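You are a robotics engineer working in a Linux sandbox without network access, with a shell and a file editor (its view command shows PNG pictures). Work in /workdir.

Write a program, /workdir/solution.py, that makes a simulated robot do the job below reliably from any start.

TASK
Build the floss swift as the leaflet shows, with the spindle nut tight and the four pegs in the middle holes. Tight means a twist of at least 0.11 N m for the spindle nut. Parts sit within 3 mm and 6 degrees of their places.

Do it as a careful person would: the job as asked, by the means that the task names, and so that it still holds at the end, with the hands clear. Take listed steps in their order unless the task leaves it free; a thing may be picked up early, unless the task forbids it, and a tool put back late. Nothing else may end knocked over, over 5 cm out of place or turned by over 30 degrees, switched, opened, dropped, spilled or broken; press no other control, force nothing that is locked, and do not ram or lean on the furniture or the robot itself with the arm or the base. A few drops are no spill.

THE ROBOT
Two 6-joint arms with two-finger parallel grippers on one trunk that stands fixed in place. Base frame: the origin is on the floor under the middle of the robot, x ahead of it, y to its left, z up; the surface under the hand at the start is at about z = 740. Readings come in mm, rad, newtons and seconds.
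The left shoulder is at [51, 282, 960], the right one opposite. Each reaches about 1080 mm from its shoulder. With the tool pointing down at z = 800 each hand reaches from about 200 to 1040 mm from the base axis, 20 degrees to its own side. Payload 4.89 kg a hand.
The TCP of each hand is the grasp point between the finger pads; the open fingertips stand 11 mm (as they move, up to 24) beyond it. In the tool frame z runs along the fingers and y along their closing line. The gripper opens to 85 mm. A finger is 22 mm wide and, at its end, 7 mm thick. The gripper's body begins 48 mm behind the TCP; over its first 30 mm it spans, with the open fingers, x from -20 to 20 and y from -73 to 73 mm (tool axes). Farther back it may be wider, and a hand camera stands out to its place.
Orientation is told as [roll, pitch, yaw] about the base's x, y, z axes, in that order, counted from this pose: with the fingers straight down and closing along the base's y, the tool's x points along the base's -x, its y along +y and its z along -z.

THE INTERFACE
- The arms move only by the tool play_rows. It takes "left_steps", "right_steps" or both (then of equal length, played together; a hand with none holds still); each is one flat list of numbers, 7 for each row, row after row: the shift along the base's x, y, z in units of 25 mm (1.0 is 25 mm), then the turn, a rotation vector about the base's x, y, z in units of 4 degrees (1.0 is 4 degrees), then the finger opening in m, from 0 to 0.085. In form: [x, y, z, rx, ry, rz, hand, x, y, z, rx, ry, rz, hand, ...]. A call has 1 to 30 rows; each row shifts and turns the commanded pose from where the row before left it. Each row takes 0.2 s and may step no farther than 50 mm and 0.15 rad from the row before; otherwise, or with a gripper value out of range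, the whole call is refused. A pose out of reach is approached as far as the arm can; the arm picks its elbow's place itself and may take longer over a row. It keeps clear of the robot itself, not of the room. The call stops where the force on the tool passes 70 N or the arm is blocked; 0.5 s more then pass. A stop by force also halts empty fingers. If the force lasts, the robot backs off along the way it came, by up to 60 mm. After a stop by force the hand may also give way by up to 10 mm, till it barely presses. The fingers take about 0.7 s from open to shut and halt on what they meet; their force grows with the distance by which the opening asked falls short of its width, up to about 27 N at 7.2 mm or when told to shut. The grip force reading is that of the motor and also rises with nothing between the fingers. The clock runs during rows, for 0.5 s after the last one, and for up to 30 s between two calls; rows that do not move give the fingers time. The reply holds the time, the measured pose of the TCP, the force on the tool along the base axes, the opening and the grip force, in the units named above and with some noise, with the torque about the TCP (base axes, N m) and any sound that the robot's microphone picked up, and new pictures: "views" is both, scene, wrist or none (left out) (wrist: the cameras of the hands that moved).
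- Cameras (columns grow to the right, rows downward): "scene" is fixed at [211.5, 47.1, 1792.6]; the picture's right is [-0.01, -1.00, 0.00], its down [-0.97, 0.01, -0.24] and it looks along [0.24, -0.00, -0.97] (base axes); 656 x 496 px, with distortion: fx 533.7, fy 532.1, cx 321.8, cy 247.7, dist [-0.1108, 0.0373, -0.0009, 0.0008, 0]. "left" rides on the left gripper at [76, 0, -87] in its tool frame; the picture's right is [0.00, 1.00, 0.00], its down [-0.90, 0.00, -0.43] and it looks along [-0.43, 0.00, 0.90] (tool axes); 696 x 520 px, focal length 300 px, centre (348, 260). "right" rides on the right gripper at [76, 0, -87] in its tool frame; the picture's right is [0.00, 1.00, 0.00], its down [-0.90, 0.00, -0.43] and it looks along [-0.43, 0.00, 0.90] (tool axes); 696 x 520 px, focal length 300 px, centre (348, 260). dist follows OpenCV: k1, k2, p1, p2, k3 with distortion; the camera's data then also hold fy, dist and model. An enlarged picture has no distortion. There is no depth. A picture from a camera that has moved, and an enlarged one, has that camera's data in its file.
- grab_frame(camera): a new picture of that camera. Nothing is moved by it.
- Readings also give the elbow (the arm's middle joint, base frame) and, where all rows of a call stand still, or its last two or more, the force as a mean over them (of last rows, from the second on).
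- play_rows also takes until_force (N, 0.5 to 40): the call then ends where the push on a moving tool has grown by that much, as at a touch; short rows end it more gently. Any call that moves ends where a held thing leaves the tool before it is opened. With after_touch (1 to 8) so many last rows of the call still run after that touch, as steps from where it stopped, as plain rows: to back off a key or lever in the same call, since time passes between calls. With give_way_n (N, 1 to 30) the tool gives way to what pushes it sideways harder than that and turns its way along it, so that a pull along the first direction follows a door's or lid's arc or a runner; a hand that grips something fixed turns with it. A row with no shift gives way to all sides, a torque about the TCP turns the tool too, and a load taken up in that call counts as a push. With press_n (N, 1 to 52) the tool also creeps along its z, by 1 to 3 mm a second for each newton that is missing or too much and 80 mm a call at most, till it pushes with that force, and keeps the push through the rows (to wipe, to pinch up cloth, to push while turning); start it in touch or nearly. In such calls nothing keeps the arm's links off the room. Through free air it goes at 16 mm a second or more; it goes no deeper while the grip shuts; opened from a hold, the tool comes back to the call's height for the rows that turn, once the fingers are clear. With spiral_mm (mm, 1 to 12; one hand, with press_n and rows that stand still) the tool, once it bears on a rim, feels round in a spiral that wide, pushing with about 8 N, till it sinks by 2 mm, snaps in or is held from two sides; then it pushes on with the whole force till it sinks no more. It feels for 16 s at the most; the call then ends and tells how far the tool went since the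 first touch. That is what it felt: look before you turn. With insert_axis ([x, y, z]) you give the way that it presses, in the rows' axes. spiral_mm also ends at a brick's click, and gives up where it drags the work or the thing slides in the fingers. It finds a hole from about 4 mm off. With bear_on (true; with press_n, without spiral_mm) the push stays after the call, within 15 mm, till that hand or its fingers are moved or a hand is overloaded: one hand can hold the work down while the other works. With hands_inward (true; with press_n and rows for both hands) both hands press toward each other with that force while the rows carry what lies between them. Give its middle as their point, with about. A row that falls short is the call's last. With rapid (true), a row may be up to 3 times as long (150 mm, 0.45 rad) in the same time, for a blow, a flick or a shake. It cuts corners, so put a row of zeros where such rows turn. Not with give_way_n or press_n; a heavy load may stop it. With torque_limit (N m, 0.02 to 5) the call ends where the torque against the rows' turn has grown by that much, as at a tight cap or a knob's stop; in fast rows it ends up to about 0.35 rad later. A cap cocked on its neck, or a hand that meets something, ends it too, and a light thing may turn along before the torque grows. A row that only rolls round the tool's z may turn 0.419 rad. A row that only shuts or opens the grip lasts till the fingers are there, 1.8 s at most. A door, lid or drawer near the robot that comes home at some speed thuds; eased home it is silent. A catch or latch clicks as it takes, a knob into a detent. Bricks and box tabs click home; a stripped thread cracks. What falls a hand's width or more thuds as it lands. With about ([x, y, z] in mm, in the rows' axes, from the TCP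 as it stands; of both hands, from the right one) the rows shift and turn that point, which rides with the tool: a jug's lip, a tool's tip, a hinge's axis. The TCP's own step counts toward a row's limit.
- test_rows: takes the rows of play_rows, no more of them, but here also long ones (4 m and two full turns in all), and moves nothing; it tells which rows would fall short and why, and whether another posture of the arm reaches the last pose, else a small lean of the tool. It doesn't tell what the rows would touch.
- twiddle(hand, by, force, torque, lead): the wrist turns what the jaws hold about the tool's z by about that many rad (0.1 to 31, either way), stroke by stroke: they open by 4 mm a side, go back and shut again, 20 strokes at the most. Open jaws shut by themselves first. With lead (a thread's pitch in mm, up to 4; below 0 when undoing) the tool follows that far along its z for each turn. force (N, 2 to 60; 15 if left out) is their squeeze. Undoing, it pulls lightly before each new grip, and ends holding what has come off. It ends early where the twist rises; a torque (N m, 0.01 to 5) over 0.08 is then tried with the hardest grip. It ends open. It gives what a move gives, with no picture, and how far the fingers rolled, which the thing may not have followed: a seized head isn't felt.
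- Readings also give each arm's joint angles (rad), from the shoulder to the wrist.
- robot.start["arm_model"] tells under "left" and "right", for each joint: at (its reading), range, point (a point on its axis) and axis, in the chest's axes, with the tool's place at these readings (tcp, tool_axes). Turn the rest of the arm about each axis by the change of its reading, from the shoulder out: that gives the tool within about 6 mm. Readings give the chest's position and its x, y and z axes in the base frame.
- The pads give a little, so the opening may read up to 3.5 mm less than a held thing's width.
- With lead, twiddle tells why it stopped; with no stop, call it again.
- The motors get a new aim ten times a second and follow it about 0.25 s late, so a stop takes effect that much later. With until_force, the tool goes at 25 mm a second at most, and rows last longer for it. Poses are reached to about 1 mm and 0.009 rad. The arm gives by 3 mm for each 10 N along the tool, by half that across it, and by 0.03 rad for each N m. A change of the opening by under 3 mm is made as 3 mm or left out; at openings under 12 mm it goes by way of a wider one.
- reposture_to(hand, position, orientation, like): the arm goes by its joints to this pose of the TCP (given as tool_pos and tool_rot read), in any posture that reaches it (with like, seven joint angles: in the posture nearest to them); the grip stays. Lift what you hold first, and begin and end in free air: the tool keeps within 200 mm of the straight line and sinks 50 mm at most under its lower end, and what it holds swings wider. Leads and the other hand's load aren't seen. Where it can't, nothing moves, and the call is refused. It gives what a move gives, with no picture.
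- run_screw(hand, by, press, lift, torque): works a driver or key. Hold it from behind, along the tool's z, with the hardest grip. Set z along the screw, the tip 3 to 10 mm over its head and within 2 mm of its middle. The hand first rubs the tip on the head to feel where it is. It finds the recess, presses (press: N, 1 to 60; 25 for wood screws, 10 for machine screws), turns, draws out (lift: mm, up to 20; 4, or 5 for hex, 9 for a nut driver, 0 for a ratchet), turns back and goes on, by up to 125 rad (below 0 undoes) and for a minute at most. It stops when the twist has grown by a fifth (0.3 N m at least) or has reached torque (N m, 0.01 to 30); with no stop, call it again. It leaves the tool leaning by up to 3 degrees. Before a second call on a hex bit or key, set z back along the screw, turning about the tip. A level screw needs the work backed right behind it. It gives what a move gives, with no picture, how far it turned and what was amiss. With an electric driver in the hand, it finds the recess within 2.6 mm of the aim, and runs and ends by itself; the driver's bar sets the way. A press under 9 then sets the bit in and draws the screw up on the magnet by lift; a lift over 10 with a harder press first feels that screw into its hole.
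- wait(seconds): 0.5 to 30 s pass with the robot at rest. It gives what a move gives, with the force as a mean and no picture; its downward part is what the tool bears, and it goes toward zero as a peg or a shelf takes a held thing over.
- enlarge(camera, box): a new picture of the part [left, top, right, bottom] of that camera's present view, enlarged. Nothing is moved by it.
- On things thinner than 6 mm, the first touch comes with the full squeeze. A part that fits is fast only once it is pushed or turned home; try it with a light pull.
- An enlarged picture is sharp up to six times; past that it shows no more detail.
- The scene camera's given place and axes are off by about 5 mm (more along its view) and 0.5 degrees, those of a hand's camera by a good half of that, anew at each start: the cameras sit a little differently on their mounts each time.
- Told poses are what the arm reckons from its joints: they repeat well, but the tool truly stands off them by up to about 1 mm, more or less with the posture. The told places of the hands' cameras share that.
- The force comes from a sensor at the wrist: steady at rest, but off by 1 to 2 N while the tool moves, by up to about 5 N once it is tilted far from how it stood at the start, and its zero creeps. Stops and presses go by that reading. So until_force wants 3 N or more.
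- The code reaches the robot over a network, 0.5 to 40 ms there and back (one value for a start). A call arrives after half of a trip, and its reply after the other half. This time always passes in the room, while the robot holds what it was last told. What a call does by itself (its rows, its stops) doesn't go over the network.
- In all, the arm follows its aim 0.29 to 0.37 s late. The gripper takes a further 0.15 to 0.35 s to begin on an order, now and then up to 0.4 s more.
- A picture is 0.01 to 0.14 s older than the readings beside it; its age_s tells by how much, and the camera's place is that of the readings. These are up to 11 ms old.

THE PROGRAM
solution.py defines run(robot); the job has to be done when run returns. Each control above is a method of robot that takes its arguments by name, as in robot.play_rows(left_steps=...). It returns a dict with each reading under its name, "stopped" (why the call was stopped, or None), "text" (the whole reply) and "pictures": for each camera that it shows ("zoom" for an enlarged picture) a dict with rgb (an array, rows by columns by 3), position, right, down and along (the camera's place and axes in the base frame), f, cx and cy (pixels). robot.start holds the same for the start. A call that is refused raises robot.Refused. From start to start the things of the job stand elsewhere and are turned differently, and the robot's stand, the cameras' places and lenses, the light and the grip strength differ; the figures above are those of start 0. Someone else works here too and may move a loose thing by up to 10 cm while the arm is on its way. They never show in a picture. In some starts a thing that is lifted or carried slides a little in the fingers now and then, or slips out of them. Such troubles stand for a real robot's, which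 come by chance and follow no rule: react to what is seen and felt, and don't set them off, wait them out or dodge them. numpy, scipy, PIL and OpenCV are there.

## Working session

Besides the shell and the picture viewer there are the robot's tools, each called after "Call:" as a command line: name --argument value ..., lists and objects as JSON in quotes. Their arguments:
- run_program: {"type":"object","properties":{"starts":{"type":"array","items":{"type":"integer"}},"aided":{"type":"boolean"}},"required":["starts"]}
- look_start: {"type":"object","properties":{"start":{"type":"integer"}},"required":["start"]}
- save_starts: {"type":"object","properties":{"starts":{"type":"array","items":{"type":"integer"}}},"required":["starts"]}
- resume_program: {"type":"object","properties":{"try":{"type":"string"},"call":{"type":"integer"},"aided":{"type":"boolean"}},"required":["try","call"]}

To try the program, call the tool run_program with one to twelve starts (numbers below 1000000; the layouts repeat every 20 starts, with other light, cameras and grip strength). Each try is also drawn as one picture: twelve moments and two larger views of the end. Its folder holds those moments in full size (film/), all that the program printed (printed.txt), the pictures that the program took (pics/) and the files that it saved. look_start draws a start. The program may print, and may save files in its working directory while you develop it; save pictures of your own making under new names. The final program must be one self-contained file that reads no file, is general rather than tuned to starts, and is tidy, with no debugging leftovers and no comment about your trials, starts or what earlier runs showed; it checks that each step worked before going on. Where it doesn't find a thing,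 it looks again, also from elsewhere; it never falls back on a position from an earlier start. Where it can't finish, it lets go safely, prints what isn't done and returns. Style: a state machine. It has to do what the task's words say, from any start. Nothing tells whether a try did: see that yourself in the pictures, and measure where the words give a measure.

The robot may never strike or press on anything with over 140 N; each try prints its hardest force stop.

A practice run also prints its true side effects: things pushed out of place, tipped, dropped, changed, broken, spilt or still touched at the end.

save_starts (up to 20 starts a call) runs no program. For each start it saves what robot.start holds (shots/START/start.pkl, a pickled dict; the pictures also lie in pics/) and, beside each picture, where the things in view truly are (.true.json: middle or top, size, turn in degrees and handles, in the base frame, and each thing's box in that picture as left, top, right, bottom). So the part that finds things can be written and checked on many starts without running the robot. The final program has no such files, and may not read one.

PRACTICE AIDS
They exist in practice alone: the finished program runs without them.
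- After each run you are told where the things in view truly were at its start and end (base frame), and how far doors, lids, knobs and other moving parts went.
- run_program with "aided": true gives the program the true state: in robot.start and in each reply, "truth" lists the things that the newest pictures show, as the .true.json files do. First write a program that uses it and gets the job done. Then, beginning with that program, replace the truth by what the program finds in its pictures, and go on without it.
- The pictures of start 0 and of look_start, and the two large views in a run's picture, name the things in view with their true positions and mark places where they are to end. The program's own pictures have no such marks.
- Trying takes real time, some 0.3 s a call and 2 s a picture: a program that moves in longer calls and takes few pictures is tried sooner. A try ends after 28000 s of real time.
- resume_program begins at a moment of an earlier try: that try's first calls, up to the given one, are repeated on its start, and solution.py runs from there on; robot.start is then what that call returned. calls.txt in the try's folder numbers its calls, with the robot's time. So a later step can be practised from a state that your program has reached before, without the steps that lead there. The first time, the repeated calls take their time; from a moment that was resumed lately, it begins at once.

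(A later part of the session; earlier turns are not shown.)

```bash
cd /workdir; cat src/e_hand.py src/f_planning.py; sed -n 300,315p src/g_builder.py
```

```text
# ------------------------------------------------------------------------------------- hands

DOWN = pose(turn=np.pi * Y)
WIDE_OPEN = 85.0
ROLL_LIMIT = 2.75                   # of the last joint, to either side
BRISK, CARRYING, CREEPING = 45.0, 18.0, 3.0         # mm a row
TOUCH = 4.0                         # N


class Setback(Exception):
    """Something did not go as it should."""


def attitude(place, yaw, pitch=0.0):
    """A tool pose with the fingers down; a positive pitch raises the camera's side."""
    return pose(place, yaw * Z) @ DOWN @ pose(turn=pitch * Y)


def yaw_of(tool):
    return heading(nudged(tool, turn=swing(tool[:3, 2], -Z)) @ DOWN)


class Hand:
    """One arm with its gripper and camera. load is what it holds, posed in the tool frame."""

    def __init__(self, robot, name):
        self.robot, self.name, self.side = robot, name, 1 if name == 'left' else -1
        self.mount, self.cast, self.load = CAMERA_MOUNT, np.zeros(3), None
        self.note(robot.start)
        self.aim, self.grip = self.tool, WIDE_OPEN

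    def note(self, reply):
        place, angles, self.opening, self.force, self.torque = (
            reply[f'{self.name}_{key}']
            for key in ('tool_pos', 'tool_rot', 'opening', 'wrist_force', 'wrist_torque'))
        self.tool = pose(place, Rotation.from_euler('xyz', angles).as_rotvec()) @ DOWN

    @property
    def held(self):
        """The load where it now is."""
        return Thing(self.load.shape, self.tool @ self.load.at)

    def stretch(self, place):
        """The level way to a place from the axis on which the arm swings."""
        return place[:2] - (60, self.side * 420)

    def bearing(self, place):
        """The way in which the arm stretches out to a place."""
        x, y = self.stretch(place)
        return np.arctan2(y, x) + self.side * np.arcsin(132 / max(np.hypot(x, y), 140))

    def roll(self, tool):
        return wrap(yaw_of(tool) - self.bearing(tool[:3, 3]))

    def is_cramped(self, tool):
        """Whether the wrist would have to roll too far or come too near the shoulder."""
        return abs(self.roll(tool)) > ROLL_LIMIT or norm(self.stretch(carry(tool, -242 * Z))) < 275

    def wrist(self, tool):
        """The middle of the joint at the end of the forearm."""
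        across = level(self.bearing(tool[:3, 3]) + np.pi / 2)
        return carry(tool, -242 * Z) + 100 * unit(np.cross(across, tool[:3, 2]))

    def path(self, first, last, pace, spin=0.14):
        """Poses along a straight line, with the wrist rolling the way that its joint allows."""
        rolls = np.array([self.roll(first), self.roll(last)])
        tilts = np.array([swing(-Z, tool[:3, 2]) for tool in (first, last)])
        places = np.array([first[:3, 3], last[:3, 3]])
        yaws = rolls + [self.bearing(place) for place in places]
        turn = abs(yaws[1] - yaws[0]) * 1.03 + norm(tilts[1] - tilts[0])
        count = int(max(norm(places[1] - places[0]) / pace, turn / spin)) + 1
        shares = [np.array([1 - share, share]) for share in np.arange(1, count + 1) / count]
        return [pose(share @ places, share @ tilts) @ attitude((0, 0, 0), share @ yaws) for share in shares]

    def rows(self, poses):
        rows = [[*(last[:3, 3] - first[:3, 3]) / 25, *turn_between(first, last) / (4 * DEGREE), self.grip / 1000]
                for first, last in zip([self.aim] + poses, poses)]
        return {f'{self.name}_steps': np.round(rows, 6).ravel().tolist()}

    def reaches(self, tool):
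        poses = self.path(self.aim, tool, 80.0, 0.4)
        return 'every row is in reach' in self.robot.test_rows(**self.rows(poses))['text']

    def play(self, poses, **limits):
        """Goes through the poses; gives False if one of the limits ended that early."""
        for first in range(0, len(poses), 30):
            part = poses[first:first + 30]
            reply = self.robot.play_rows(**self.rows(part), **limits)
            self.note(reply)
            self.aim = self.tool if reply['stopped'] else part[-1]
            if reply['stopped']:
                if 'asked' not in reply['stopped']:
                    raise Setback(reply['stopped'])
                return False
        return True

    def move(self, *goals, pace=None):
        """Goes from goal to goal through free air, and comes to rest."""
        poses = [self.aim]
        for goal in goals:
            if not np.allclose(goal, poses[-1], atol=1e-3):
                poses += self.path(poses[-1], goal, pace or (CARRYING if self.load else BRISK)) + [goal]
        self.play(poses[1:])

    def reckon(self):
        """Counts the next moves from where the tool really is."""
        self.aim = self.tool

    def steady(self, goal, point):
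        """Brings a point that rides with the tool exactly to where it is in the goal pose.

        The arm rounds steps of under a millimetre, so each correction goes out and back.
        """
        for share in (1, 0.8, 0.6, 0.6, 0.6, 0.6, 0.6, 0.6):
            miss = point - carry(self.tool @ inverse(goal), point)
            if norm(miss[:2]) < 0.25 and abs(miss[2]) < 1.5:
                break
            target = nudged(self.aim, share * miss)
            self.play([nudged(target, (1.7, 1.7, 2)), target])

    def feel(self, goal, force=TOUCH):
        """Creeps straight down to a goal's height until something is touched; gives what is left."""
        self.play(self.path(self.aim, raised(self.aim, goal[2, 3] - self.tool[2, 3]), CREEPING), until_force=force)
        return self.tool[2, 3] - goal[2, 3]

    def rest(self):
        """Stands still for a moment, which makes force and torque read as means."""
        self.note(self.robot.wait(seconds=0.5))

    def set_fingers(self, opening):
        self.grip = min(opening, WIDE_OPEN)
        self.play([self.aim])

    def let_go(self, opening):
        self.load = None
        self.set_fingers(opening)
        self.reckon()

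    def look(self, points=None):
        """A new view, enlarged round the given points."""
        if points is None:
            picture = self.robot.grab_frame(camera=self.name)['pictures'][self.name]
        else:
            picture = self.enlarge(points)
        return View(picture, self.tool, self.mount, self.opening, self.cast)

    def enlarge(self, points):
        whole = self.robot.start['pictures'][self.name]
        size = np.array(whole['rgb'].shape[1::-1])
        local = carry(inverse(self.tool @ self.mount), points)
        pixels = whole['f'] * local[:, :2] / np.maximum(local[:, 2:], 1) + (whole['cx'], whole['cy'])
        pixels = np.clip(pixels, 0, size)
        half = size / 2 * np.clip(((np.ptp(pixels, axis=0) + 40) / size).max(), 1 / 6, 0.98)
        middle = np.clip((pixels.min(0) + pixels.max(0)) / 2, half, size - half)
        corners = np.r_[middle - half, middle + half].round(2).tolist()
        return self.robot.enlarge(camera=self.name, box=corners)['pictures']['zoom']

    def calibrate(self):
        """Learns the camera's place and colour cast; gives whether the fingers were made out."""
        marks = np.concatenate(hand_marks(self.opening).edges)[:, :3]
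        fit = calibrate(self.enlarge(carry(self.tool, marks)), self.opening)
        if fit.quality > 0.8:
            self.mount = fit.at
        self.cast = self.cast + self.look().cast()
        return fit.quality > 0.8


# ---------------------------------------------------------------------------------- planning

Choice = namedtuple('Choice', 'cost tool opening width')
AMPLE = 5.0                         # mm of room that are as good as any more
YAWS = np.arange(-180, 180, 15) * DEGREE


def room_for(hand, choice, obstacles, thing=Solids()):
    """The room that a hand has at a choice's pose and on its way straight down to it."""
    opened, shut = (carry(choice.tool, hand_points(round(gap))) for gap in (choice.opening, choice.width))
    if (hand.is_cramped(choice.tool) or obstacles.clearance(hand.wrist(choice.tool)[None], 70) < 70
            or obstacles.clearance(shut, 1.0) < 0.5):
        return 0.0
    around = (obstacles + thing).near(opened, 45)
    if around.clearance(opened, 1.0) < 0.5:
        return 0.0
    return min(around.clearance(opened + rise * Z, AMPLE) for rise in (AMPLE, 15, 28, 45))


def best_choice(hand, choices, obstacles, thing=Solids()):
    """The cheapest choice that leaves the hand room, if there is one."""
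    best, worth = None, -np.inf
    for choice in sorted(choices, key=lambda choice: choice.cost):
        if AMPLE - choice.cost <= worth:
            break
        room = room_for(hand, choice, obstacles, thing)
        if room > 1 and room - choice.cost > worth and hand.reaches(choice.tool):
            best, worth = choice, room - choice.cost
    return best


def awkwardness(tool):
    """Grows as the camera turns away from the robot and as the tool leans."""
    return abs(yaw_of(tool)) / 2 + lean(tool)


def bar_holds(bar, distances):
    """Ways to take a bar across its width, with the camera over its middle."""
    up = np.sign(bar.at[2, 2])
    for rank, distance in enumerate(distances):
        for way in (-1, 1):
            turn = np.diag([-way, way * up, -up, 1])
            depths = bar.shape.height / 2 - np.array([2.5, 6.5, 9.5])
            yield 3 * rank, bar.at @ pose(way * distance * X) @ turn, bar.shape.width, depths


def round_holds(thing):
    """Ways to take a round thing across its axis, at best with the hand along that, from its top."""
    shape, axis = thing.shape, thing.at[:3, 2]
    is_level, is_two_sided = lean(thing.at) < 8 * DEGREE, shape in (HUB, WASHER)
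    middle, width, depths = {HUB: (0, HUB.width, (7, 2)), WASHER: (0, WASHER.width, (2.5, 1.2, -0.3)),
                             NUT: (2, NUT.width, (5.5, 3.5, 1))}.get(shape, (30, PEG.width, (14,)))
    for yaw in YAWS if is_level else np.arctan2(axis[1], axis[0]) + np.array([0, np.pi]):
        tilt = np.arctan2(-axis @ level(yaw), axis[2])
        if is_level and (axis[2] > 0 or is_two_sided):
            pitches = np.array([0, 12, 22, -15]) * DEGREE
        else:
            pitches = np.r_[np.clip(-wrap(tilt, np.pi) / DEGREE, -30, 50), -30, -22, -10, 0, 20, 40] * DEGREE
        for pitch in pitches:
            if shape is PEG and lean(thing.at) > 30 * DEGREE:
                middle, width, depths = 6, 14.9, (np.array([6, 4.5, 3]) - 9.2 * abs(np.sin(pitch))) / np.cos(pitch)
            askew = wrap(tilt + pitch, np.pi if is_two_sided else 2 * np.pi)
            cost = 4 * abs(askew) + 6 * (askew < -32 * DEGREE) + 6 * (askew > 63 * DEGREE)
            yield cost + 3 * (is_level and pitch != 0), attitude(carry(thing.at, middle * Z), yaw, pitch), width, depths


def grasps(holds):
    """Each hold at several depths, and with the fingers wide or close by the thing."""
    for cost, middle, width, depths in holds:
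        for rank, depth in enumerate(depths):
            for extra, spare, aside in ((0, 22, 0), (1, 11, 0), (1, 14, 5.3), (1, 14, -5.3)):
                tool = middle @ pose((0, aside, depth - fingertip(width)))
                yield Choice(cost + awkwardness(tool) + 1.5 * rank + extra, tool, width + spare, width)


def placings(hand, seat, width, radial=None):
    """Ways to bring a hand's load to a seat; radial is a line along which the fingers should open."""
    shape = hand.load.shape
    turns = [pose(turn=yaw * Z) for yaw in YAWS] if shape.is_round else [pose(), AROUND]
    if shape in (HUB, WASHER):
        turns += [turn @ OVER for turn in turns]
    for turn in turns:
        tool = seat @ turn @ inverse(hand.load.at)
        cost = awkwardness(tool) + norm(turn_between(hand.aim, tool)) / 2 - 3 * tool[2, 0]
        if radial is not None:
            cost += 6 * norm(np.cross(radial, tool[:3, 1]))
        if -tool[2, 2] > np.cos((25 if shape is NUT else 66) * DEGREE):
            yield Choice(cost, tool, width + 13, width)


def layings(hand, places, obstacles):
    """Ways to put a hand's load down at some places so that it stays, at best the right way up."""
    load = hand.load
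    rests = {PEG: {90: 0}, NUT: {0: 0, 90: 3, 180: 6}}.get(load.shape, {0: 0, 180: 0})
    for pitch in np.arange(-30, 61, 5) * DEGREE:
        tilt = np.arccos(np.clip((attitude((0, 0, 0), 0, pitch) @ load.at)[2, 2], -1, 1)) / DEGREE
        cost = min(extra + (abs(tilt - rest) / 8) ** 2 for rest, extra in rests.items())
        for rank, place in enumerate(places if cost < 10 else []):
            for yaw in np.array([90, -90, 45, -45, 0]) * DEGREE:
                tool = attitude((0, 0, 0), yaw, pitch)
                points = carry(tool, load.points)
                tool = nudged(tool, place - points.mean(0) * (1, 1, 0) + (1 - points[:, 2].min()) * Z)
                if obstacles.clearance(carry(tool, load.points) + 10 * Z, 10) >= 10:
                    for drop in (0, 3, 6):
                        yield Choice(cost + rank / 2 + drop / 3 + abs(np.cos(yaw)), raised(tool, drop),
                                     hand.opening + 13, hand.opening)


def way_out(thing, obstacles):
    """The level shift along a free path that gives a thing most room."""
    points = thing.points
    around = obstacles.only(obstacles.tops() > points[:, 2].min() + 3)
    ways = [distance * level(yaw) for distance in (20, 40, 60) for yaw in YAWS]
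    least = min(around.clearance(points), 0) - 0.5
    return max(ways, key=lambda way: around.clearance(points + way) - norm(way) / 5
               - 100 * any(around.clearance(points + share * way) < least for share in (0.1, 0.3, 0.6)))


def body_points(hand):
    """Points on a hand and its load, in the tool frame; empty fingers may have any opening."""
    if hand.load:
        return np.r_[hand_points(round(hand.opening)), hand.load.points]
    return np.unique(np.concatenate([hand_points(opening) for opening in (0, 30, 60, 85)]), axis=0)


def is_clear(hand, tools, obstacles, margin):
    points = body_points(hand)
    return all(obstacles.clearance(carry(tool, points), margin) >= margin for tool in tools)


def route(hand, goal, obstacles):
    """Up, across and down to a goal, no higher than it takes to pass over everything."""
    ends = hand.aim, goal
    lowest = [carry(end, body_points(hand))[:, 2].min() for end in ends]
    for height in TABLE_TOP + np.arange(48, 400, 12):
        first, last = (raised(end, max(0, height - low)) for end, low in zip(ends, lowest))
        if is_clear(hand, [first] + hand.path(first, last, 25.0, 0.2), obstacles, 10):
            return first, last, goal
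    raise Setback('there is no free way')


def viewpoint(hand, tool, marks, obstacles):
    """The pose moved aside just so far that neither hand nor load hides the marks."""
    blind = gripper(round(hand.opening)) + hand.load.solids
    for distance in (16, 26, 38, 50):
        for angle in np.array([180, 135, 225, 90, 270, 0]) * DEGREE:
            aside = nudged(tool, distance * level(yaw_of(tool) + np.pi + angle))
            eye = carry(aside, hand.mount[:3, 3])
            if not blind.at(aside).hide(eye, marks, 1.5).any() and is_clear(hand, [aside], obstacles, 5):
                return aside
    return raised(tool, 25)


    # States: taking a part

    def approach(self):
        """Measures the part from two places, the second right over it, and plans the grasp."""
        hand, thing, step = self.hand, self.thing, self.step
        hand.grip = min(thing.shape.width + 22, WIDE_OPEN)
        yaw = 0 if thing.shape.is_round else wrap(heading(thing.at), np.pi)
        goal = attitude(thing.place + 40 * level(yaw) - 45 * hand.side * level(yaw + np.pi / 2)
                        + (thing.shape.height / 2 + 50) * Z, yaw)
        while not is_clear(hand, [goal], self.obstacles(), 20):
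            goal = raised(goal, 10)
        views = []
        for _ in range(4):
            self.travel(hand, goal)
            views[1:] = [hand.look(thing.points)]
            self.measure(thing, views)
```

```bash
cd /workdir; cat src/c_vision.py src/d_finding.py
```

```text
# ------------------------------------------------------------------------------------ vision

CAMERA_MOUNT = pose((76.2, 0, -86.6), -25.5 * DEGREE * Y) @ pose(turn=90 * DEGREE * Z)
COLOUR_AXES = np.float32([[0.3, 0.5, 0.2], [0.8, 0, -0.8], [-0.4, 0.8, -0.4]])


class View:
    """A picture of a hand's camera, as log brightness, red against blue and green against both."""

    def __init__(self, picture, tool, mount, opening, cast=(0, 0, 0)):
        self.tool, self.camera = tool, tool @ mount
        self.eye = self.camera[:3, 3]
        self.focal, self.centre = picture['f'], np.array([picture['cx'], picture['cy']]) - 0.5
        rgb = picture['rgb'].astype(np.float32) + 16
        self.plain = cv2.transform(rgb, COLOUR_AXES)
        self.image = cv2.transform(np.log(rgb), COLOUR_AXES) - np.float32(cast)
        self.size = np.array(self.image.shape[1::-1])
        self.hand = gripper(round(opening)).at(tool)

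    def project(self, points):
        local = (points - self.eye) @ self.camera[:3, :3]
        return local[..., :2] * (self.focal / np.maximum(local[..., 2:], 1.0)) + self.centre

    def pixel_size(self, points):
        return (points - self.eye) @ self.camera[:3, 2] / self.focal

    def covers(self, points, border=4):
        pixels = self.project(points)
        return ((pixels > border) & (pixels < self.size - 1 - border)).all(-1)

    def read(self, points, image=None):
        pixels = self.project(points).astype(np.float32)
        image = self.image if image is None else image
        return cv2.remap(image, pixels, None, cv2.INTER_LINEAR, borderMode=cv2.BORDER_REPLICATE)

    def cast(self):
        """The colour of the brighter half of the picture, which is taken for grey."""
        pixels = self.image[::4, ::4].reshape(-1, 3)
        return np.median(pixels[pixels[:, 0] > np.median(pixels[:, 0])], 0) * (0, 1, 1)

    def tinted(self, tint, masks):
        """How much each pixel has of a tint, from 0 to 1; none where one of the solids is."""
        bright, red, green = cv2.split(cv2.GaussianBlur(self.image, (0, 0), 0.8))
        share = {'wood': lambda: ramp(red, 0.08, 0.18) * ramp(green, 0.16, 0.1) * ramp(green, -0.25, -0.15),
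                 'brass': lambda: ramp(red, 0.2, 0.4) * ramp(green, 0.07, 0.14),
                 'purple': lambda: ramp(green, -0.12, -0.22),
                 'white': lambda: ramp(bright - np.median(bright), 0, 0.6) * ramp(red, 0.3, 0.15)}[tint]()
        for solid in masks:
            hull = cv2.convexHull(self.project(solid.skin(50.0)).astype(np.int32))
            cv2.fillConvexPoly(share, hull, 0)
        return share


class Trace:
    """The visible edge samples of a shape in one view, in the shape's own frame."""

    def __init__(self, view, shape, at, others, margin):
        samples, edges = shape.outline(carry(inverse(at), view.eye))
        keep = view.covers(carry(at, samples[:, :3]))
        samples, edges = samples[keep], edges[keep]
        points = carry(at, samples[:, :3])
        keep = ~shape.solids.at(at).hide(view.eye, points, -0.12)
        samples, edges, points = samples[keep], edges[keep], points[keep]
        if others is not None and len(points):
            before = points + (4 * margin + 1) * unit(view.eye - points)
            around = (others + view.hand).near(np.r_[points, [view.eye]], margin)
            keep = ~(around.hide(view.eye, before, margin) | around.hide(view.eye, points, -0.6))
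            samples, edges = samples[keep], edges[keep]
        self.view, self.samples, self.edges = view, samples, edges
        self.weights = np.minimum(1, np.sqrt(12 / np.bincount(edges, minlength=1)[edges]))

    def place(self, at):
        """The samples' points, their directions along the edge and those across it."""
        points, along = carry(at, self.samples[:, :3]), self.samples[:, 3:] @ at[:3, :3].T
        return points, along, unit(np.cross(along, points - self.view.eye))

    def scan(self, at, reach):
        """Looks across each edge for steps of colour and keeps their offsets and strengths."""
        self.points, along, self.across = self.place(at)
        self.pixel = self.view.pixel_size(self.points)
        step = np.maximum(0.7 * self.pixel, reach / 14)[:, None]
        offsets = np.arange(-16, 17) * step
        lines = self.points[:, None] + offsets[..., None] * self.across[:, None]
        aside = (along * np.minimum(1.5 * step, 1.2 * self.pixel[:, None] + 0.2))[:, None]
        colour = sum(self.view.read(lines + k * aside, self.view.plain) for k in (-1, 0, 1))
        change = norm(colour[:, 2:] - colour[:, :-2], axis=2) / colour[:, 8:-8, :1].mean(1)
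        before, here, after = change[:, :-2], change[:, 1:-1], change[:, 2:]
        peak = (here >= before) & (here > after)
        bend = np.minimum(before - 2 * here + after, -1e-6)
        self.offsets = offsets[:, 2:-2] + step * np.clip((before - after) / (2 * bend), -1, 1)
        contrast = np.maximum(here - np.quantile(change, 0.3, axis=1)[:, None], 0)
        noise = 0.015 + 1.5 * np.median(change)
        self.strengths = peak * contrast ** 2 / (contrast ** 2 + noise ** 2)
        self.strengths *= 0.6 + 0.4 * contrast / (contrast + 0.3)

    def match(self, at, spread):
        """For each sample: its point, the offset to the likeliest step and the trust in that."""
        points = carry(at, self.samples[:, :3])
        gaps = self.offsets - ((points - self.points) * self.across).sum(1)[:, None]
        spread = np.maximum(spread, 0.8 * self.pixel)[:, None]
        trust = self.strengths * np.exp(-0.5 * (gaps / spread) ** 2)
        rows, best = np.arange(len(points)), trust.argmax(1)
        return points, gaps[rows, best], trust[rows, best]


class Fit:
    """A shape's pose, with the share of its visible edges that the pictures bear out."""

    def __init__(self, at, quality=0.0, seen=0.0):
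        self.at, self.quality, self.seen = at, quality, seen

    @property
    def merit(self):
        return self.quality * self.seen / (self.seen + 15)


def sweep(views, shape, starts, reach, others):
    """Slides each start level to where its edges meet most contrast; gives them best first."""
    grain = max(1.0, reach / 7, min(view.pixel_size(starts[0][:3, 3]) for view in views))
    steps = np.arange(-round(reach / grain), round(reach / grain) + 1) * grain
    shifts = np.stack(np.meshgrid(steps, steps), -1).reshape(-1, 2)
    scores, mass = np.zeros((len(starts), len(shifts))), np.full((len(starts), 1), 10.0)
    for view in views:
        blur = max(0.7 * grain / max(view.pixel_size(starts[0][:3, 3]), 0.02), 0.5)
        image, traces = cv2.GaussianBlur(view.image, (0, 0), min(blur, 12)), {}
        for k, start in enumerate(starts):
            attitude = tuple(np.round(4 * start[:3, :3]).flat)
            if attitude not in traces:
                traces[attitude] = Trace(view, shape, start, others, 1.0)
            trace = traces[attitude]
            if len(trace.samples) < 8:
                continue
            every = 1 + len(trace.samples) // 160
            points, _, across = (part[::every] for part in trace.place(start))
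            pixels = view.project(points)
            moves = np.stack([view.project(points + axis) - pixels for axis in (X, Y)], 1)
            middles = pixels[:, None] + shifts @ moves
            aside = (view.project(points + grain * across) - pixels)[:, None]
            sides = [cv2.remap(image, (middles + way * aside).astype(np.float32), None,
                               cv2.INTER_LINEAR, borderMode=cv2.BORDER_REPLICATE) for way in (-1, 1)]
            change = norm(sides[0] - sides[1], axis=2)
            scores[k] += every * trace.weights[::every] @ (change / (change + 0.15))
            mass[k] += trace.weights.sum()
    scores = scores / mass - 0.01 * (norm(shifts, axis=1) / max(reach, 1)) ** 2
    return [nudged(starts[k], (*shifts[scores[k].argmax()], 0)) for k in np.argsort(-scores.max(1))], grain


def refine(views, shape, start, slack, others, reach=2.0, expected=None, axes=np.eye(3)):
    """Draws a shape's edges onto those in the pictures.

    slack tells how far the pose may stray from the expected one: three shifts in mm and three
    turns in degrees, along the given axes.
    """
    expected = start if expected is None else expected
    frame = np.kron(np.eye(2), axes)
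    stiffness = frame @ np.diag((np.array(slack) * np.repeat([1, DEGREE], 3)) ** -2.0) @ frame.T
    at = start
    for span in (reach, max(reach / 3, 0.6), 0.5):
        traces = [Trace(view, shape, at, others, 0.6 + span / 3) for view in views]
        traces = [trace for trace in traces if len(trace.samples) >= 6]
        if not traces:
            return Fit(at)
        for trace in traces:
            trace.scan(at, span)
        for spread in span * np.array([0.7, 0.5, 0.35, 0.25]):
            stray = np.r_[at[:3, 3] - expected[:3, 3], turn_between(expected, at)]
            normal, pull = stiffness.copy(), -stiffness @ stray
            for trace in traces:
                points, gaps, trust = trace.match(at, spread)
                rows = np.c_[trace.across, np.cross(points - at[:3, 3], trace.across)]
                weights = trust * trace.weights / (0.1 ** 2 + trace.pixel ** 2 + (spread / 2) ** 2)
                normal += rows.T @ (rows * weights[:, None])
                pull += rows.T @ (weights * gaps)
            step = np.linalg.solve(normal, pull)
            at = nudged(at, step[:3], step[3:])
    seen = sum(trace.weights.sum() for trace in traces)
    borne = sum(trace.weights @ np.minimum(1, trace.match(at, 0.25)[2] / 0.6) for trace in traces)
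    return Fit(at, borne / seen, seen)


def match(views, shape, starts, reach, slack, others, tries=3, axes=np.eye(3)):
    """The best fit that is reached from the most promising of some unlike starts."""
    ranked, grain = sweep(views, shape, starts, reach, others)
    chosen = []
    for start in ranked:
        if not any(abs(start[2, 3] - other[2, 3]) < 1 and norm(turn_between(start, other)) < 0.3
                   for other in chosen):
            chosen.append(start)
    fits = [refine(views, shape, start, slack, others, 1.5 * grain + 0.5, axes=axes) for start in chosen[:tries]]
    return max(fits, key=lambda fit: fit.merit)


def calibrate(picture, opening):
    """The camera's true pose on the hand, from where the pads and the palm appear."""
    view, shape, fits = View(picture, np.eye(4), CAMERA_MOUNT, opening), hand_marks(opening), []
    for depth in np.arange(-10, 11, 2.0):
        (start,), _ = sweep([view], shape, [pose(depth * Z)], 7.0, None)
        fits.append(refine([view], shape, start, (4, 4, 5, 0.4, 0.4, 0.4), None, 1.5, np.eye(4)))
    fit = max(fits, key=lambda fit: fit.merit)
    return Fit(inverse(fit.at) @ CAMERA_MOUNT, fit.quality, fit.seen)


# ----------------------------------------------------------------------------------- finding

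CELL = 3.0
LYING_FLAT = (5, 5, 0.5, 0.03, 0.03, 3)


class Thing:
    """A shape at a pose."""

    def __init__(self, shape, at):
        self.shape, self.at = shape, at

    @property
    def place(self):
        return self.at[:3, 3]

    @property
    def solids(self):
        return self.shape.solids.at(self.at)

    @property
    def points(self):
        return carry(self.at, self.shape.points)


def solids_of(things):
    return sum((thing.solids for thing in things), Solids())


def yawed(sides, step, offsets):
    return [[pose(turn=(yaw + offset) * DEGREE * Z) @ side for offset in offsets for side in sides]
            for yaw in range(0, 180, step)]


@lru_cache(maxsize=None)
def postures(shape, lying):
    """The ways in which a shape may stand or lie, in groups that look alike from above."""
    if shape is PEG:
        return yawed([pose(turn=way * 90 * DEGREE * Y) for way in (-1, 1)], 15, (0, -5, 5)) if lying else [[pose()]]
    if lying:
        return []
    if shape.is_round:
        tilted = [pose(turn=tilt * DEGREE * level(way * DEGREE))
                  for tilt, step in ((22, 45), (50, 30), (90, 20)) for way in range(0, 360, step)]
        return [[pose()] + tilted + [OVER] * (shape is NUT)]
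    return yawed({BOARD: [pose(), AROUND], SPINDLE_FOOT: [pose()]}.get(shape, [pose(), OVER]), 5, (0, -1.7, 1.7))


def rest_height(shape, at):
    """How high a shape's origin lies above what bears it; a standing peg rests on its shoulder."""
    height = -(shape.points @ at[2, :3]).min()
    if shape is BOARD:
        return height + 9
    return height - PEG_STEM if shape is PEG and at[2, 2] > 0.9 else height


@lru_cache(maxsize=None)
def stencils(shape, lying, group):
    """Level cuts through a shape: each one's height, and weights for its inside and its rim."""
    at = postures(shape, lying)[group][0]
    points, cuts = carry(at, shape.points), []
    xs, ys = (CELL * np.arange(-n, n + 1) for n in (np.abs(points[:, :2]).max(0) / CELL).astype(int) + 4)
    for height in (-20, 0, 20) if np.ptp(points[:, 2]) > 50 else (0,):
        grid = np.stack(np.meshgrid(xs, ys, height), -1).reshape(-1, 3)
        gap = shape.bulk.at(at).distances(grid).min(0).reshape(len(ys), len(xs))
        inside, rim = gap < 0, (gap > 4) & (gap < 10)
        cuts.append((height, np.float32(inside / inside.sum() - rim / rim.sum())))
    return cuts


def spots(view, shape, known, area, count):
    """The places where a view's colours look most like the shape, with postures and scores."""
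    share = view.tinted(shape.tint, sum((thing.shape.bulk.at(thing.at) for thing in known
                                         if thing.shape.tint == shape.tint), Solids()))
    reach = 1.25 * (view.eye[2] - TABLE_TOP)
    span = np.arange(-reach, reach, CELL)
    grid = np.stack(np.meshgrid(view.eye[0] + span, view.eye[1] + span, 0), -1)[:, :, 0]
    inside = area.distances(grid.reshape(-1, 3) + TABLE_TOP * Z).reshape(grid.shape[:2]) <= 0

    @lru_cache(maxsize=None)
    def ground(z):
        return view.read(grid + z * Z, share) * view.covers(grid + z * Z, 0)

    for lying in (False, True):
        groups = postures(shape, lying)
        heights = [round(TABLE_TOP + 9 - carry(turns[0], shape.points)[:, 2].min()) for turns in groups]
        scores = np.array([np.mean([cv2.filter2D(ground(height + rise), -1, weights)
                                    for rise, weights in stencils(shape, lying, group)], 0)
                           for group, height in enumerate(heights)] + [0 * ground(TABLE_TOP)])
        score = scores.max(0) * inside
        for _ in range(count):
            row, column = np.unravel_index(score.argmax(), score.shape)
            if score[row, column] < (0.1 if shape.tint == 'white' else 0.4):
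                break
            group = scores[:, row, column].argmax()
            place = grid[row, column] + heights[group] * Z
            yield place, groups[group], score[row, column]
            outline = carry(pose(place) @ groups[group][0], shape.points)[:, :2] - grid[0, 0, :2]
            outline = cv2.convexHull(np.int32(outline / CELL))
            cv2.fillConvexPoly(score, outline, 0)
            cv2.polylines(score, [outline], True, 0, 4)


def resting(eye, place, shape, turns, ground):
    """The poses along a line of sight in which the shape would be borne by the ground."""
    starts = []
    for top in np.unique(np.round(ground.tops())):
        poses = [nudged(turn, eye + (place - eye) * (top + rest_height(shape, turn) - eye[2]) / (place[2] - eye[2]))
                 for turn in turns]
        sole = carry(poses[0], shape.points) * (1, 1, 0) + top * Z
        below, above = ((ground.near(sole, 6).distances(sole + rise * Z) < 0).any(0).mean() for rise in (-3, 4))
        if below > above + 0.05 and above < 0.2:
            starts += poses
    return starts


def search(views, wanted, known, area):
    """Looks for the wanted shapes in an area, among the known things; gives those that it finds."""
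    found = []
    for shape in dict.fromkeys(wanted):
        things, fits, missing = known + found, [], wanted.count(shape)
        others = solids_of(things)
        slack = (5, 5, 3, 8, 8, 1) if shape.is_round else LYING_FLAT
        for view in views:
            for place, turns, score in spots(view, shape, things, area, missing + 2):
                starts = resting(view.eye, place, shape, turns, others + TABLE)
                if starts:
                    fit = match([view], shape, starts, 9.0, slack, others)
                    if fit.merit > (0.6 if shape.tint in ('wood', 'white') else 0.45):
                        fits.append((fit.merit + 0.6 * score, fit))
        for _, fit in sorted(fits, key=lambda pair: -pair[0]):
            if missing and solids_of(found).clearance(carry(fit.at, 0.6 * shape.points)) > -2:
                found.append(Thing(shape, fit.at))
                missing -= 1
    return found
```

```bash
cd /workdir; cat dev/hook.py dev/res.py dev/lg.py dev/mk.sh dev/ed.py; ls dev
```

```text
# ---- development logging
import pickle as _pk, time as _tm, traceback as _tb
_S = dict(n=0, t=0.0, truth=[], views=0)
_NAMES = {'feet':'cross foot','spindle foot':'spindle foot','cross foot':'cross foot','arm':'swift arm','hub':'wooden hub','washer':'nylon washer','spindle nut':'spindle nut','peg':'swift peg'}
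def _log(*a):
    with open('log.txt', 'a') as f: print(*a, file=f)
def _f(v, n=1): return '[' + ' '.join('%.*f' % (n, x) for x in v) + ']'
class _Robot:
    def __init__(s, r): s.r = r; s.start = r.start; s.Refused = r.Refused
    def __getattr__(s, name):
        def call(**k):
            r = getattr(s.r, name)(**k); _S['n'] += 1; _S['t'] = r.get('time_s', _S['t'])
            if 'truth' in r and r.get('pictures'): _S['truth'] = r['truth']
            if name == 'play_rows':
                h = 'left' if 'left_steps' in k else 'right'
                heard = [l for l in r['text'].split('\n') if l.startswith('heard')]
                _log('   c%d t%.1f %s n%d' % (_S['n'], _S['t'], h[0], len(k[h + '_steps']) // 7), _f(r[h + '_tool_pos']), _f(np.degrees(r[h + '_tool_rot'])), 'F', _f(r[h + '_wrist_force']), 'Tz %.2f' % r[h + '_wrist_torque'][2], 'o', r[h + '_opening'], 'g', r[h + '_grip_force'], *[a for a in k if 'steps' not in a], 'STOP ' + (r['stopped'][11:17] if 'asked' in r['stopped'] else r['stopped'][:90]) if r['stopped'] else '', *heard)
            if name == 'test_rows' and 'every row' not in r['text']: _log('   test', r['text'][:200].replace('\n', ' '))
            return r
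        return call
_play = Hand.play
def _pl(self, poses, **k):
    r = _play(self, poses, **k)
    if poses and r: _log('        e', _f(self.tool[:3, 3] - poses[-1][:3, 3]), _f(np.degrees(turn_between(poses[-1], self.tool))))
    return r
Hand.play = _pl
_view_init = View.__init__
def _vi(self, picture, tool, mount, opening, cast=(0, 0, 0)):
    _view_init(self, picture, tool, mount, opening, cast); self.n = _S['n']
    _pk.dump((picture, tool, mount, opening, cast, _S['truth']), open('v%03d.pkl' % _S['n'], 'wb'))
View.__init__ = _vi
_match = match
def match(views, shape, starts, reach, slack, others, tries=3, axes=np.eye(3)):
    t = _tm.process_time(); fit = _match(views, shape, starts, reach, slack, others, tries, axes)
    if _S.get('quiet'): return fit
    _S['m'] = _S.get('m', 0) + 1
    _pk.dump(([v.n for v in views], shape.name, starts, reach, slack, (others.poses, others.halves, others.rounds), tries, axes, fit.at), open('m%03d.pkl' % _S['m'], 'wb'))
    T = [np.array(x['centre']) - (33 * Z if shape is SPINDLE_FOOT else 0) for x in _S['truth'] if x['name'] == _NAMES.get(shape.name)]
    e = 'err ' + _f(min((fit.at[:3, 3] - c for c in T), key=norm)) if T else ''
    _log('      m%d' % _S['m'], shape.name, 'v', [v.n for v in views], 'merit %.2f seen %d' % (fit.merit, fit.seen), _f(fit.at[:3, 3]), 'tilt', _f(np.degrees(swing(np.copysign(Z, fit.at[2, 2]), fit.at[:3, 2]))[:2]), 'up' if fit.at[2, 2] > 0 else 'dn', 'yaw %.1f' % np.degrees(heading(fit.at)), 'd', _f(fit.at[:3, 3] - starts[0][:3, 3]), e, '%.2fs' % (_tm.process_time() - t))
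    return fit
_search = search
def search(views, wanted, known, area):
    _S['quiet'] = 1; t = _tm.process_time(); found = _search(views, wanted, known, area); _S['quiet'] = 0
    _log('      search v', [v.n for v in views], len(wanted), '%.1fs' % (_tm.process_time() - t), *['%s%s%d' % (x.shape.name[:9], _f(x.place, 0), np.degrees(np.arccos(np.clip(x.at[2, 2], -1, 1)))) for x in found])
    return found
_best = best_choice
def best_choice(hand, choices, obstacles, thing=Solids()):
    t = _tm.process_time(); c = _best(hand, choices, obstacles, thing)
    _log('      choice', c and ('cost %.1f room %.1f' % (c.cost, room_for(hand, c, obstacles, thing)), _f(c.tool[:3, 3]), 'yaw %d pitch %d open %d' % (np.degrees(yaw_of(c.tool)), np.degrees(np.arcsin(c.tool[2, 0])), c.opening)), '%.2fs' % (_tm.process_time() - t))
    return c
def _state(name):
    f = getattr(Builder, name)
    def g(self):
        _log('%s (%s) c%d t%.0f wall %.0f' % (name.upper(), self.step and self.step.name, _S['n'], _S['t'], _tm.time() - _S['w']))
        try: _pk.dump(dict(board=self.board and self.board.at, built={k: v.at for k, v in self.built.items()}, loose=[(x.shape.name, x.at) for x in self.loose], room=vars(self.room), area=vars(getattr(self, 'area', TABLE)), hand=self.hand.name, hands={h.name: (h.aim, h.grip, h.mount, h.cast, h.load and (h.load.shape.name, h.load.at)) for h in (self.left, self.right)}, state=name, more={k: getattr(self, k) for k in ('depth', 'run_down', 'idle_torque') if hasattr(self, k)}, choice=self.choice and tuple(self.choice), thing=self.loose.index(self.thing) if self.thing in self.loose else None), open('s%03d_%s.pkl' % (_S['n'], name), 'wb'))
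        except Exception as e: _log('no dump', e)
        try: return f(self)
        finally: pass
    setattr(Builder, name, g)
for _n in 'locate survey choose approach pick shove align thread insert_peg release set_down start_nut screw tighten true_up inspect finish recover give_up turn_over resume_nut'.split():
    if hasattr(Builder, _n): _state(_n)
_sp = Builder.sight_peg
def _sight(self):
    off, dip = _sp(self); out = unit((self.entry() - self.foot.place) * (1, 1, 0))
    _log('      sight r %.2f t %.2f depth %.1f dip %.1f' % (off @ out, off @ np.cross(Z, out), -off[2], dip)); return off, dip
Builder.sight_peg = _sight
_sb = Builder.setback
def _setback(self, reason):
    _log('SETBACK', reason); return _sb(self, reason)
Builder.setback = _setback
def run(robot):
    _S['w'] = _tm.time()
    try: Builder(_Robot(robot)).run()
    except Exception:
        _log(_tb.format_exc()); raise
    _log('END t%.0f wall %.0f' % (_S['t'], _tm.time() - _S['w']))
#!/usr/bin/env python
# res.py RUN_START CALL [extra.py] [state] : builds a solution.py that goes on from a dumped state
import sys,glob,base64,subprocess
run,call=sys.argv[1],int(sys.argv[2])
d='/workdir/runs/%s_start%s/'%tuple(run.split('_'))
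fs=sorted(glob.glob(d+'s%03d_%s.pkl'%(call,sys.argv[4] if len(sys.argv)>4 else '*')),key=lambda f:'choose' not in f)
print(fs[0])
code='''
import base64 as _b64
_D = _pk.loads(_b64.b64decode(%r))
_SH = {s.name: s for s in list(globals().values()) if isinstance(s, Shape)}
def _load(robot):
    r = _Robot(robot); _S['n'] = %d; _S['w'] = _tm.time()
    start = dict(robot.start); start['pictures'] = {}
    for h in ('left', 'right'):
        g = r.grab_frame(camera=h); start['pictures'][h] = g['pictures'][h]
        for k in g:
            if k not in start: start[k] = g[k]
    r.start = start
    b = Builder(r); D = _D
    b.board = Thing(BOARD, D['board'])
    shapes = {s.name: s.shape for s in STEPS}; shapes[FOOT] = SPINDLE_FOOT
    b.built = {k: Thing(shapes[k], v) for k, v in D['built'].items()}
    b.loose = [Thing(_SH[n], at) for n, at in D['loose']]
    b.room = Solids(**D['room']); b.area = Solids(**D['area'])
    for h in (b.left, b.right):
        h.aim, h.grip, h.mount, h.cast, l = D['hands'][h.name]
        h.load = l and Thing(_SH[l[0]], l[1])
    b.hand = getattr(b, D['hand'])
    for k, v in D.get('more', {}).items(): setattr(b, k, v)
    if D.get('choice'): b.choice = Choice(*D['choice'])
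    if D.get('thing') is not None: b.thing = b.loose[D['thing']]
    return b
def _go(b):
    b.locate, first = (lambda: getattr(b, _D['state'])), b.locate
    b.run()
def run(robot):
    try: _go(_load(robot))
    except Exception:
        _log(_tb.format_exc()); raise
    _log('END t%%.0f wall %%.0f' %% (_S['t'], _tm.time() - _S['w']))
'''%(base64.b64encode(open(fs[0],'rb').read()).decode(),call)
if len(sys.argv)>3 and sys.argv[3]!='-': code+=open('/workdir/dev/'+sys.argv[3]).read()
open('/workdir/dev/_res.py','w').write(code)
subprocess.run(['/workdir/dev/mk.sh','_res.py'])
#!/usr/bin/env python
# lg.py run_start from to  : compact log between call numbers
import sys,re,glob
f=sorted(glob.glob('/workdir/runs/%s*/log.txt'%sys.argv[1]) if '_' not in sys.argv[1] else ['/workdir/runs/%s_start%s/log.txt'%tuple(sys.argv[1].split('_'))])[0]
a=int(sys.argv[2]) if len(sys.argv)>2 else 0; b=int(sys.argv[3]) if len(sys.argv)>3 else 1e9
t=open(f).read().replace('\n        e',' e'); c=0
for l in t.split('\n'):
    m=re.search(r'\bc(\d+) ',l)
    if m: c=int(m.group(1))
    if a<=c<=b:
        l=re.sub(r' +',' ',l).replace('until_force','uf').replace('[0.0 0.0 0.0]','[]').replace('-0.0','0').replace('.0 ',' ').replace('.0]',']')
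        print(l[:230])
#!/bin/bash
cd /workdir; cat src/[a-z]_*.py > solution.py; if [ "$1" != clean ]; then cat dev/hook.py >> solution.py; [ -n "$1" ] && cat dev/$1 >> solution.py; fi; python -c "import solution" && wc -l solution.py
def sub(f,a,b):
    f='/workdir/'+f; s=open(f).read(); assert s.count(a)==1,(f,a,s.count(a)); open(f,'w').write(s.replace(a,b))
def between(f,a,b,new):
    f='/workdir/'+f; s=open(f).read(); assert s.count(a)==1,(f,a,s.count(a)); i=s.index(a); j=s.index(b,i) if b else len(s); open(f,'w').write(s[:i]+new+s[j:])
_res.py
base0.py
base1.py
e1.py
e10.py
e11.py
e12.py
e2.py
e3.py
e4.py
e5.py
e6.py
e7.py
e8.py
e9.py
ed.py
hook.py
lg.py
lib.py
mk.sh
mont.py
mounts.pkl
off.py
res.py
sol.py
stop1.py
t.py
t0.py
t1.py
t10.py
t11.py
t12.py
t2.py
t20.py
t21.py
t22.py
t3.py
t4.py
t5.py
t6.py
t7.py
t8.py
t9.py
x_drop.py
x_drop2.py
x_hang.py
x_reach.py
x_scan.py
x_turn.py
```

```bash
cd /workdir; python dev/lg.py 036_19 345 400
```

```text
 c345 t442.9 r n4 [498.7 50.7 921.3] [-0.7 0.6 89.5] F [-0.4 -0.4 -0.5] Tz 01 o 32.5 g 0.1 e [-0.2 -0.3 0.3] []
 m73 peg v [346] merit 0.78 seen 83 [498.9 50.3 843.1] tilt [0.4 0] up yaw 179.8 d [0.1 -0.4 -0.2] err [-1.1 0.3 0.1] 0.04s
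CHOOSE (third peg) c346 t443 wall 712
APPROACH (third peg) c346 t443 wall 712
 c347 t446.3 r n13 [404.9 -100.2 880.5] [-0.2 -0.2 -0.1] F [0.6 0 -0.4] Tz 01 o 41.2 g 0 e [-0.9 -0.5 0.3] [-0.2 -0.2 -0.1]
 m74 peg v [348] merit 0.78 seen 81 [364.9 -144.7 790.4] tilt [-0.2 -0.2] up yaw 0 d [-0.9 0 -0.7] err [-0.1 0.3 0.4] 0.05s
 choice ('cost 0 room 5.0', '[364.7 -144.6 830.6]', 'yaw 0 pitch 0 open 40') 0.04s
 c350 t447.6 r n3 [364.3 -145.2 868.7] [-0.2 -0.3 0] F [0.6 0.3 -0.3] Tz 01 o 41.2 g 0.1 e [-0.4 -0.6 0.1] [-0.2 -0.3 0]
 m75 peg v [348, 351] merit 0.84 seen 165 [365 -144.8 790.3] tilt [-0.1 -0.2] up yaw 0 d [0.1 -0.1 -0.1] err [0 0.2 0.3] 0.10s
 choice ('cost 0 room 5.0', '[364.8 -144.7 830.5]', 'yaw 0 pitch 0 open 40') 0.04s
PICK (third peg) c352 t448 wall 716
 c353 t449.7 r n6 [364.1 -145.1 856.5] [0.1 0.4 0] F [0.3 -0.2 -0.2] Tz 0.00 o 41.2 g 0 e [-0.7 -0.4 0] [0.1 0.4 0]
 c354 t452.1 r n9 [364.9 -144.5 830.7] [0.1 0.4 0] F [-0.1 -0.7 0.2] Tz 0.00 o 41.2 g 0.1 uf e [0.1 0.2 0.3] [0.1 0.4 0]
 c355 t453.6 r n1 [364.9 -144.5 830.7] [0.1 0.4 0] F [-0.2 -0.6 0.3] Tz 0.00 o 18.8 g 26.7 e [0.1 0.2 0.3] [0.1 0.4 0]
 c356 t455.2 r n5 [364.3 -145 855.3] [0.1 0.4 0] F [-0.8 -0.3 -0.7] Tz 0.00 o 18.8 g 27.2 e [-0.5 -0.3 -0.1] [0.1 0.4 0]
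ALIGN (third peg) c356 t455 wall 724
 choice ('cost 0 room 5.0', '[401.3 148.9 883.8]', 'yaw 0 pitch 0 open 31') 0.01s
 c358 t461.3 r n27 [417.4 149.6 909.8] [0.1 1.1 0] F [-0.6 -0.1 0.8] Tz 0.00 o 18.8 g 26.9 e [0.1 0.7 0.3] [-0.1 0.5 0.2]
 m76 peg v [359] merit 0.81 seen 82 [417.5 149.5 868.8] tilt [-0.1 0.4] up yaw 0 d [0.6 -0.1 -0.6] err [0.5 0.5 -1.2] 0.08s
 m77 arm v [359, 360] merit 0.95 seen 351 [401.2 50.9 809.9] tilt [0 -0.2] up yaw 89.5 d [0.4 -0.1 0.1] err [0.2 -0.1 -0.1] 0.11s
 choice ('cost 0 room 5.0', '[401.4 148.8 884.8]', 'yaw 0 pitch 0 open 31') 0.01s
 c362 t463.2 r n5 [400.8 148.6 902] [0.2 0.6 -0.5] F [-0.4 -0.5 0.6] Tz 02 o 18.8 g 26.7 e [-0.6 -0.2 -0.5] [-0.1 0 0]
 c363 t464.2 r n2 [401.7 149.5 903] [0.2 0.6 -0.5] F [-0.4 -0.6 0.2] Tz 01 o 18.8 g 26.8 e [-0.4 0.4 0.1] [-0.1 0 0]
 c364 t465.3 r n2 [401.9 148.3 902.8] [0.2 0.6 -0.5] F [0 -0.2 0.2] Tz 0.00 o 18.8 g 27.3 e [0.1 -0.4 0.3] [-0.1 0 0]
 c365 t466.3 r n2 [401.1 149.1 902.1] [0.2 0.6 -0.5] F [0.1 -0.6 0.3] Tz 0.00 o 18.8 g 27.1 e [-0.5 0 -0.2] [-0.1 0 0]
 c366 t467.4 r n2 [401.6 149.4 902] [0.2 0.6 -0.5] F [-0.1 -0.5 0.1] Tz 01 o 18.8 g 26.8 e [-0.1 0.4 -0.6] [-0.1 0 0]
 c367 t468.4 r n2 [401.8 148.5 903.2] [0.2 0.6 -0.5] F [-0.4 -0.2 0.7] Tz 01 o 18.8 g 26.5 e [0.2 -0.2 0.4] [-0.1 0 0]
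 c368 t469.4 r n2 [401 148.9 902.4] [0.2 0.6 -0.5] F [-0.2 -0.7 -0.6] Tz 01 o 18.8 g 26.7 e [-0.4 0 0] [-0.1 0 0]
 c369 t470.5 r n2 [401.8 149.3 902.2] [0.2 0.6 -0.5] F [0.1 -0.5 0.3] Tz 0.01 o 18.8 g 26.1 e [0.1 0.3 -0.2] [-0.1 0 0]
 c370 t471.5 r n2 [401.5 149.3 902.2] [0.2 0.6 -0.5] F [-0.6 0.2 0.2] Tz 01 o 18.8 g 27.1 e [0.1 0.6 -0.4] [-0.1 0 0]
INSERT_PEG (third peg) c370 t472 wall 741
 m78 peg v [371] merit 0.80 seen 87 [401.9 149.3 861.2] tilt [-0.1 0] up yaw -0.5 d [0 0 0] err [-0.1 -0.7 -0.8] 0.09s
 m79 arm v [371, 372] merit 0.94 seen 325 [401.3 50.5 810.1] tilt [-0.1 -0.4] up yaw 89.5 d [0.1 -0.3 0.1] err [0.3 -0.5 0.1] 0.06s
 sight r 0.68 t 0.11 depth -3.8 dip 0.0
 c373 t472.7 r n2 [401.7 148.1 902] [0.2 0.6 -0.5] F [-0.6 -0.3 0.2] Tz 0.01 o 18.8 g 26.8 e [0.2 0 -0.6] [-0.1 0 0]
 c374 t473.8 r n2 [401.6 148.3 903.1] [0.2 0.6 -0.5] F [-0.7 -0.5 0.4] Tz 02 o 18.8 g 27.4 e [0.1 -0.2 0.3] [-0.1 0 0]
 c375 t474.8 r n2 [401.4 149.1 902.1] [0.2 0.6 -0.5] F [-0.2 -0.8 0.6] Tz 0.00 o 18.8 g 26.7 e [-0.1 0.4 -0.1] [-0.1 0 0]
 c376 t475.8 r n2 [401.3 147.9 902.4] [0.2 0.6 -0.5] F [0.2 -0.3 0.1] Tz 01 o 18.8 g 26.7 e [-0.3 -0.5 0.1] [-0.1 0 0]
 c377 t476.9 r n2 [401 149 902] [0.2 0.6 -0.5] F [0.6 -0.1 -0.3] Tz 02 o 18.8 g 26.8 e [-0.8 0.2 -0.2] [-0.1 0 0]
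 c378 t477.9 r n2 [402.4 148.5 902.3] [0.2 0.6 -0.5] F [-0.2 -0.6 0.1] Tz 03 o 18.8 g 27.2 e [0.3 -0.1 0] [-0.1 0 0]
 c379 t478.9 r n2 [401.1 149 902.3] [0.2 0.6 -0.5] F [-0.9 -0.9 0] Tz 0.00 o 18.8 g 26.6 e [-0.6 0.4 0.1] [-0.1 0 0]
 c380 t480 r n2 [402.2 148.2 901.9] [0.2 0.6 -0.5] F [-0.5 0.2 0.3] Tz 0.00 o 18.8 g 26.8 e [0.2 -0.2 -0.3] [-0.1 0 0]
 c381 t481.8 r n6 [402 148.4 895.7] [0.3 0.6 -0.5] F [0.1 -1 0.7] Tz 01 o 18.8 g 26.7 e [0 0 0.7] [0 0 0]
 m80 peg v [382] merit 0.80 seen 82 [402.3 148.5 854.9] tilt [0.1 -0.1] up yaw -0.5 d [-0.1 0 0.2] err [0.3 -0.5 -0.1] 0.09s
 m81 arm v [382, 383] merit 0.94 seen 313 [401 50.8 810.2] tilt [-0.6 -0.4] up yaw 89.5 d [-0.1 -0.1 0.3] err [0 -0.2 0.2] 0.06s
 sight r -0.31 t -0.57 depth 1.9 dip 0.7
 c384 t483 r n2 [402 148.4 893.7] [0.3 0.6 -0.5] F [0 -0.3 0.7] Tz 01 o 18.8 g 26.7 e [0 0 0.2] [0 0 0]
 m82 peg v [385] merit 0.80 seen 82 [402.4 148.5 852.8] tilt [0.1 0] up yaw -0.5 d [0.1 0 -0.1] err [0.4 -0.5 -0.2] 0.08s
 m83 arm v [385, 386] merit 0.94 seen 307 [401.1 50.7 810.4] tilt [-1.9 -0.3] up yaw 89.5 d [-0.1 -0.2 0.5] err [0.1 -0.3 0.4] 0.06s
 sight r -0.29 t -0.60 depth 1.9 dip 2.8
 c387 t485.1 r n6 [401.6 148.1 900] [0.2 0.6 -0.5] F [-0.2 -0.7 0.6] Tz 01 o 18.8 g 27 heard: thud e [-0.4 -0.3 -0.6] [-0.1 0 0]
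 m84 peg v [388] merit 0.80 seen 82 [401.8 148 859.2] tilt [-0.3 0.3] up yaw -0.5 d [-0.2 -0.1 0.1] err [-0.2 0 -0.8] 0.08s
 m85 arm v [388, 389] merit 0.30 seen 324 [398.5 49.6 809.9] tilt [0.7 0] up yaw 88.3 d [-2.7 -1.3 -0.1] err [-4.5 -0.4 -0.1] 0.06s
SETBACK the arm is not where it was expected
RECOVER (third peg) c389 t485 wall 771
 c391 t488.1 r n6 [401.7 148.4 974.9] [0.2 0.6 -0.5] F [-1 -0.6 0.4] Tz 01 o 18.8 g 26.5 heard: thud e [-0.3 0 -0.4] [-0.1 0 0]
SURVEY (third peg) c391 t488 wall 779
 c392 t492.6 r n19 [360.1 -169.9 1020.2] [-0.1 -0.2 0] F [0.2 -0.2 -0.1] Tz 01 o 18.8 g 26.9 e [-0.8 -0.3 0.2] [-0.1 -0.2 0]
 c393 t494.4 l n6 [360.3 270.5 1019.8] [0.1 -0.1 0.1] F [-0.8 -0.5 -0.5] Tz 0.01 o 84.7 g 0.1 e [-0.6 0.1 -0.2] [0.1 -0.1 0.1]
 m86 arm v [394, 395] merit 0.94 seen 526 [403.9 50.4 809.7] tilt [0 -0.2] up yaw 86.4 d [2.7 -0.5 -0.2] err [-0.1 0.4 -0.3] 0.50s
 m87 feet v [394, 395] merit 0.80 seen 385 [403.8 50.1 757.9] tilt [0 0] up yaw 88.4 d [-0.1 -0.3 0.1] err [0.8 0.1 -0.1] 0.41s
 m88 peg v [394, 395] merit 0.10 seen 172 [302.7 55 844.1] tilt [-0.1 1.2] up yaw 176.4 d [-3.2 -1.2 1.2] err [-137.3 90 86.1] 0.07s
 m89 peg v [394, 395] merit 0.22 seen 179 [503.4 43.4 852.2] tilt [0.8 1] up yaw 176.4 d [2 -0.6 8.4] err [63.4 78.4 94.2] 0.08s
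 m90 peg v [394, 395] merit 0.23 seen 128 [405.8 146 848.5] tilt [0.6 -2.8] up yaw 86.5 d [-3.9 -1.9 5.2] err [-34.2 181 90.5] 0.06s
 m91 peg v [394, 395] merit 0.24 seen 132 [397.7 -44.7 848.5] tilt [-1 -0.2] up yaw 86.4 d [0.2 3 5.1] err [-42.3 -9.7 90.5] 0.06s
 search v [394, 395] 3 0.5s peg[426 -145 790]0 peg[440 -36 758]88
CHOOSE (first peg) c395 t494 wall 789
 c396 t498 l n6 [315.8 480 1039.5] [0 -0.2 0.1] F [-0.8 -1.4 -0.4] Tz 0.01 o 84.7 g 0.1 e [-0.1 -0.4 -0.5] [0 -0.2 0.1]
ALIGN (first peg) c396 t498 wall 793
 choice ('cost 1.5 room 5.0', '[305.9 55.8 884.1]', 'yaw 86 pitch 0 open 31') 0.01s
 c398 t502.1 r n17 [306 71.3 909.6] [0.7 0.2 86.5] F [-0.3 -1 0] Tz 01 o 18.8 g 26.5 e [-0.9 -0.4 -0.2] [0.1 0.3 0.1]
 m92 peg v [399] merit 0.81 seen 82 [305.7 72 868.5] tilt [0.1 0.3] up yaw 86.5 d [0 0.2 -0.2] err [-0.3 1 -0.5] 0.09s
 m93 arm v [399, 400] merit 0.95 seen 320 [403.3 50.4 809.5] tilt [0 0] dn yaw 176.5 d [-0.4 0.3 -0.3] err [-0.7 0.4 -0.5] 0.11s
 choice ('cost 0.8 room 5.0', '[305.6 55.8 884.4]', 'yaw 86 pitch 0 open 31') 0.01s
```

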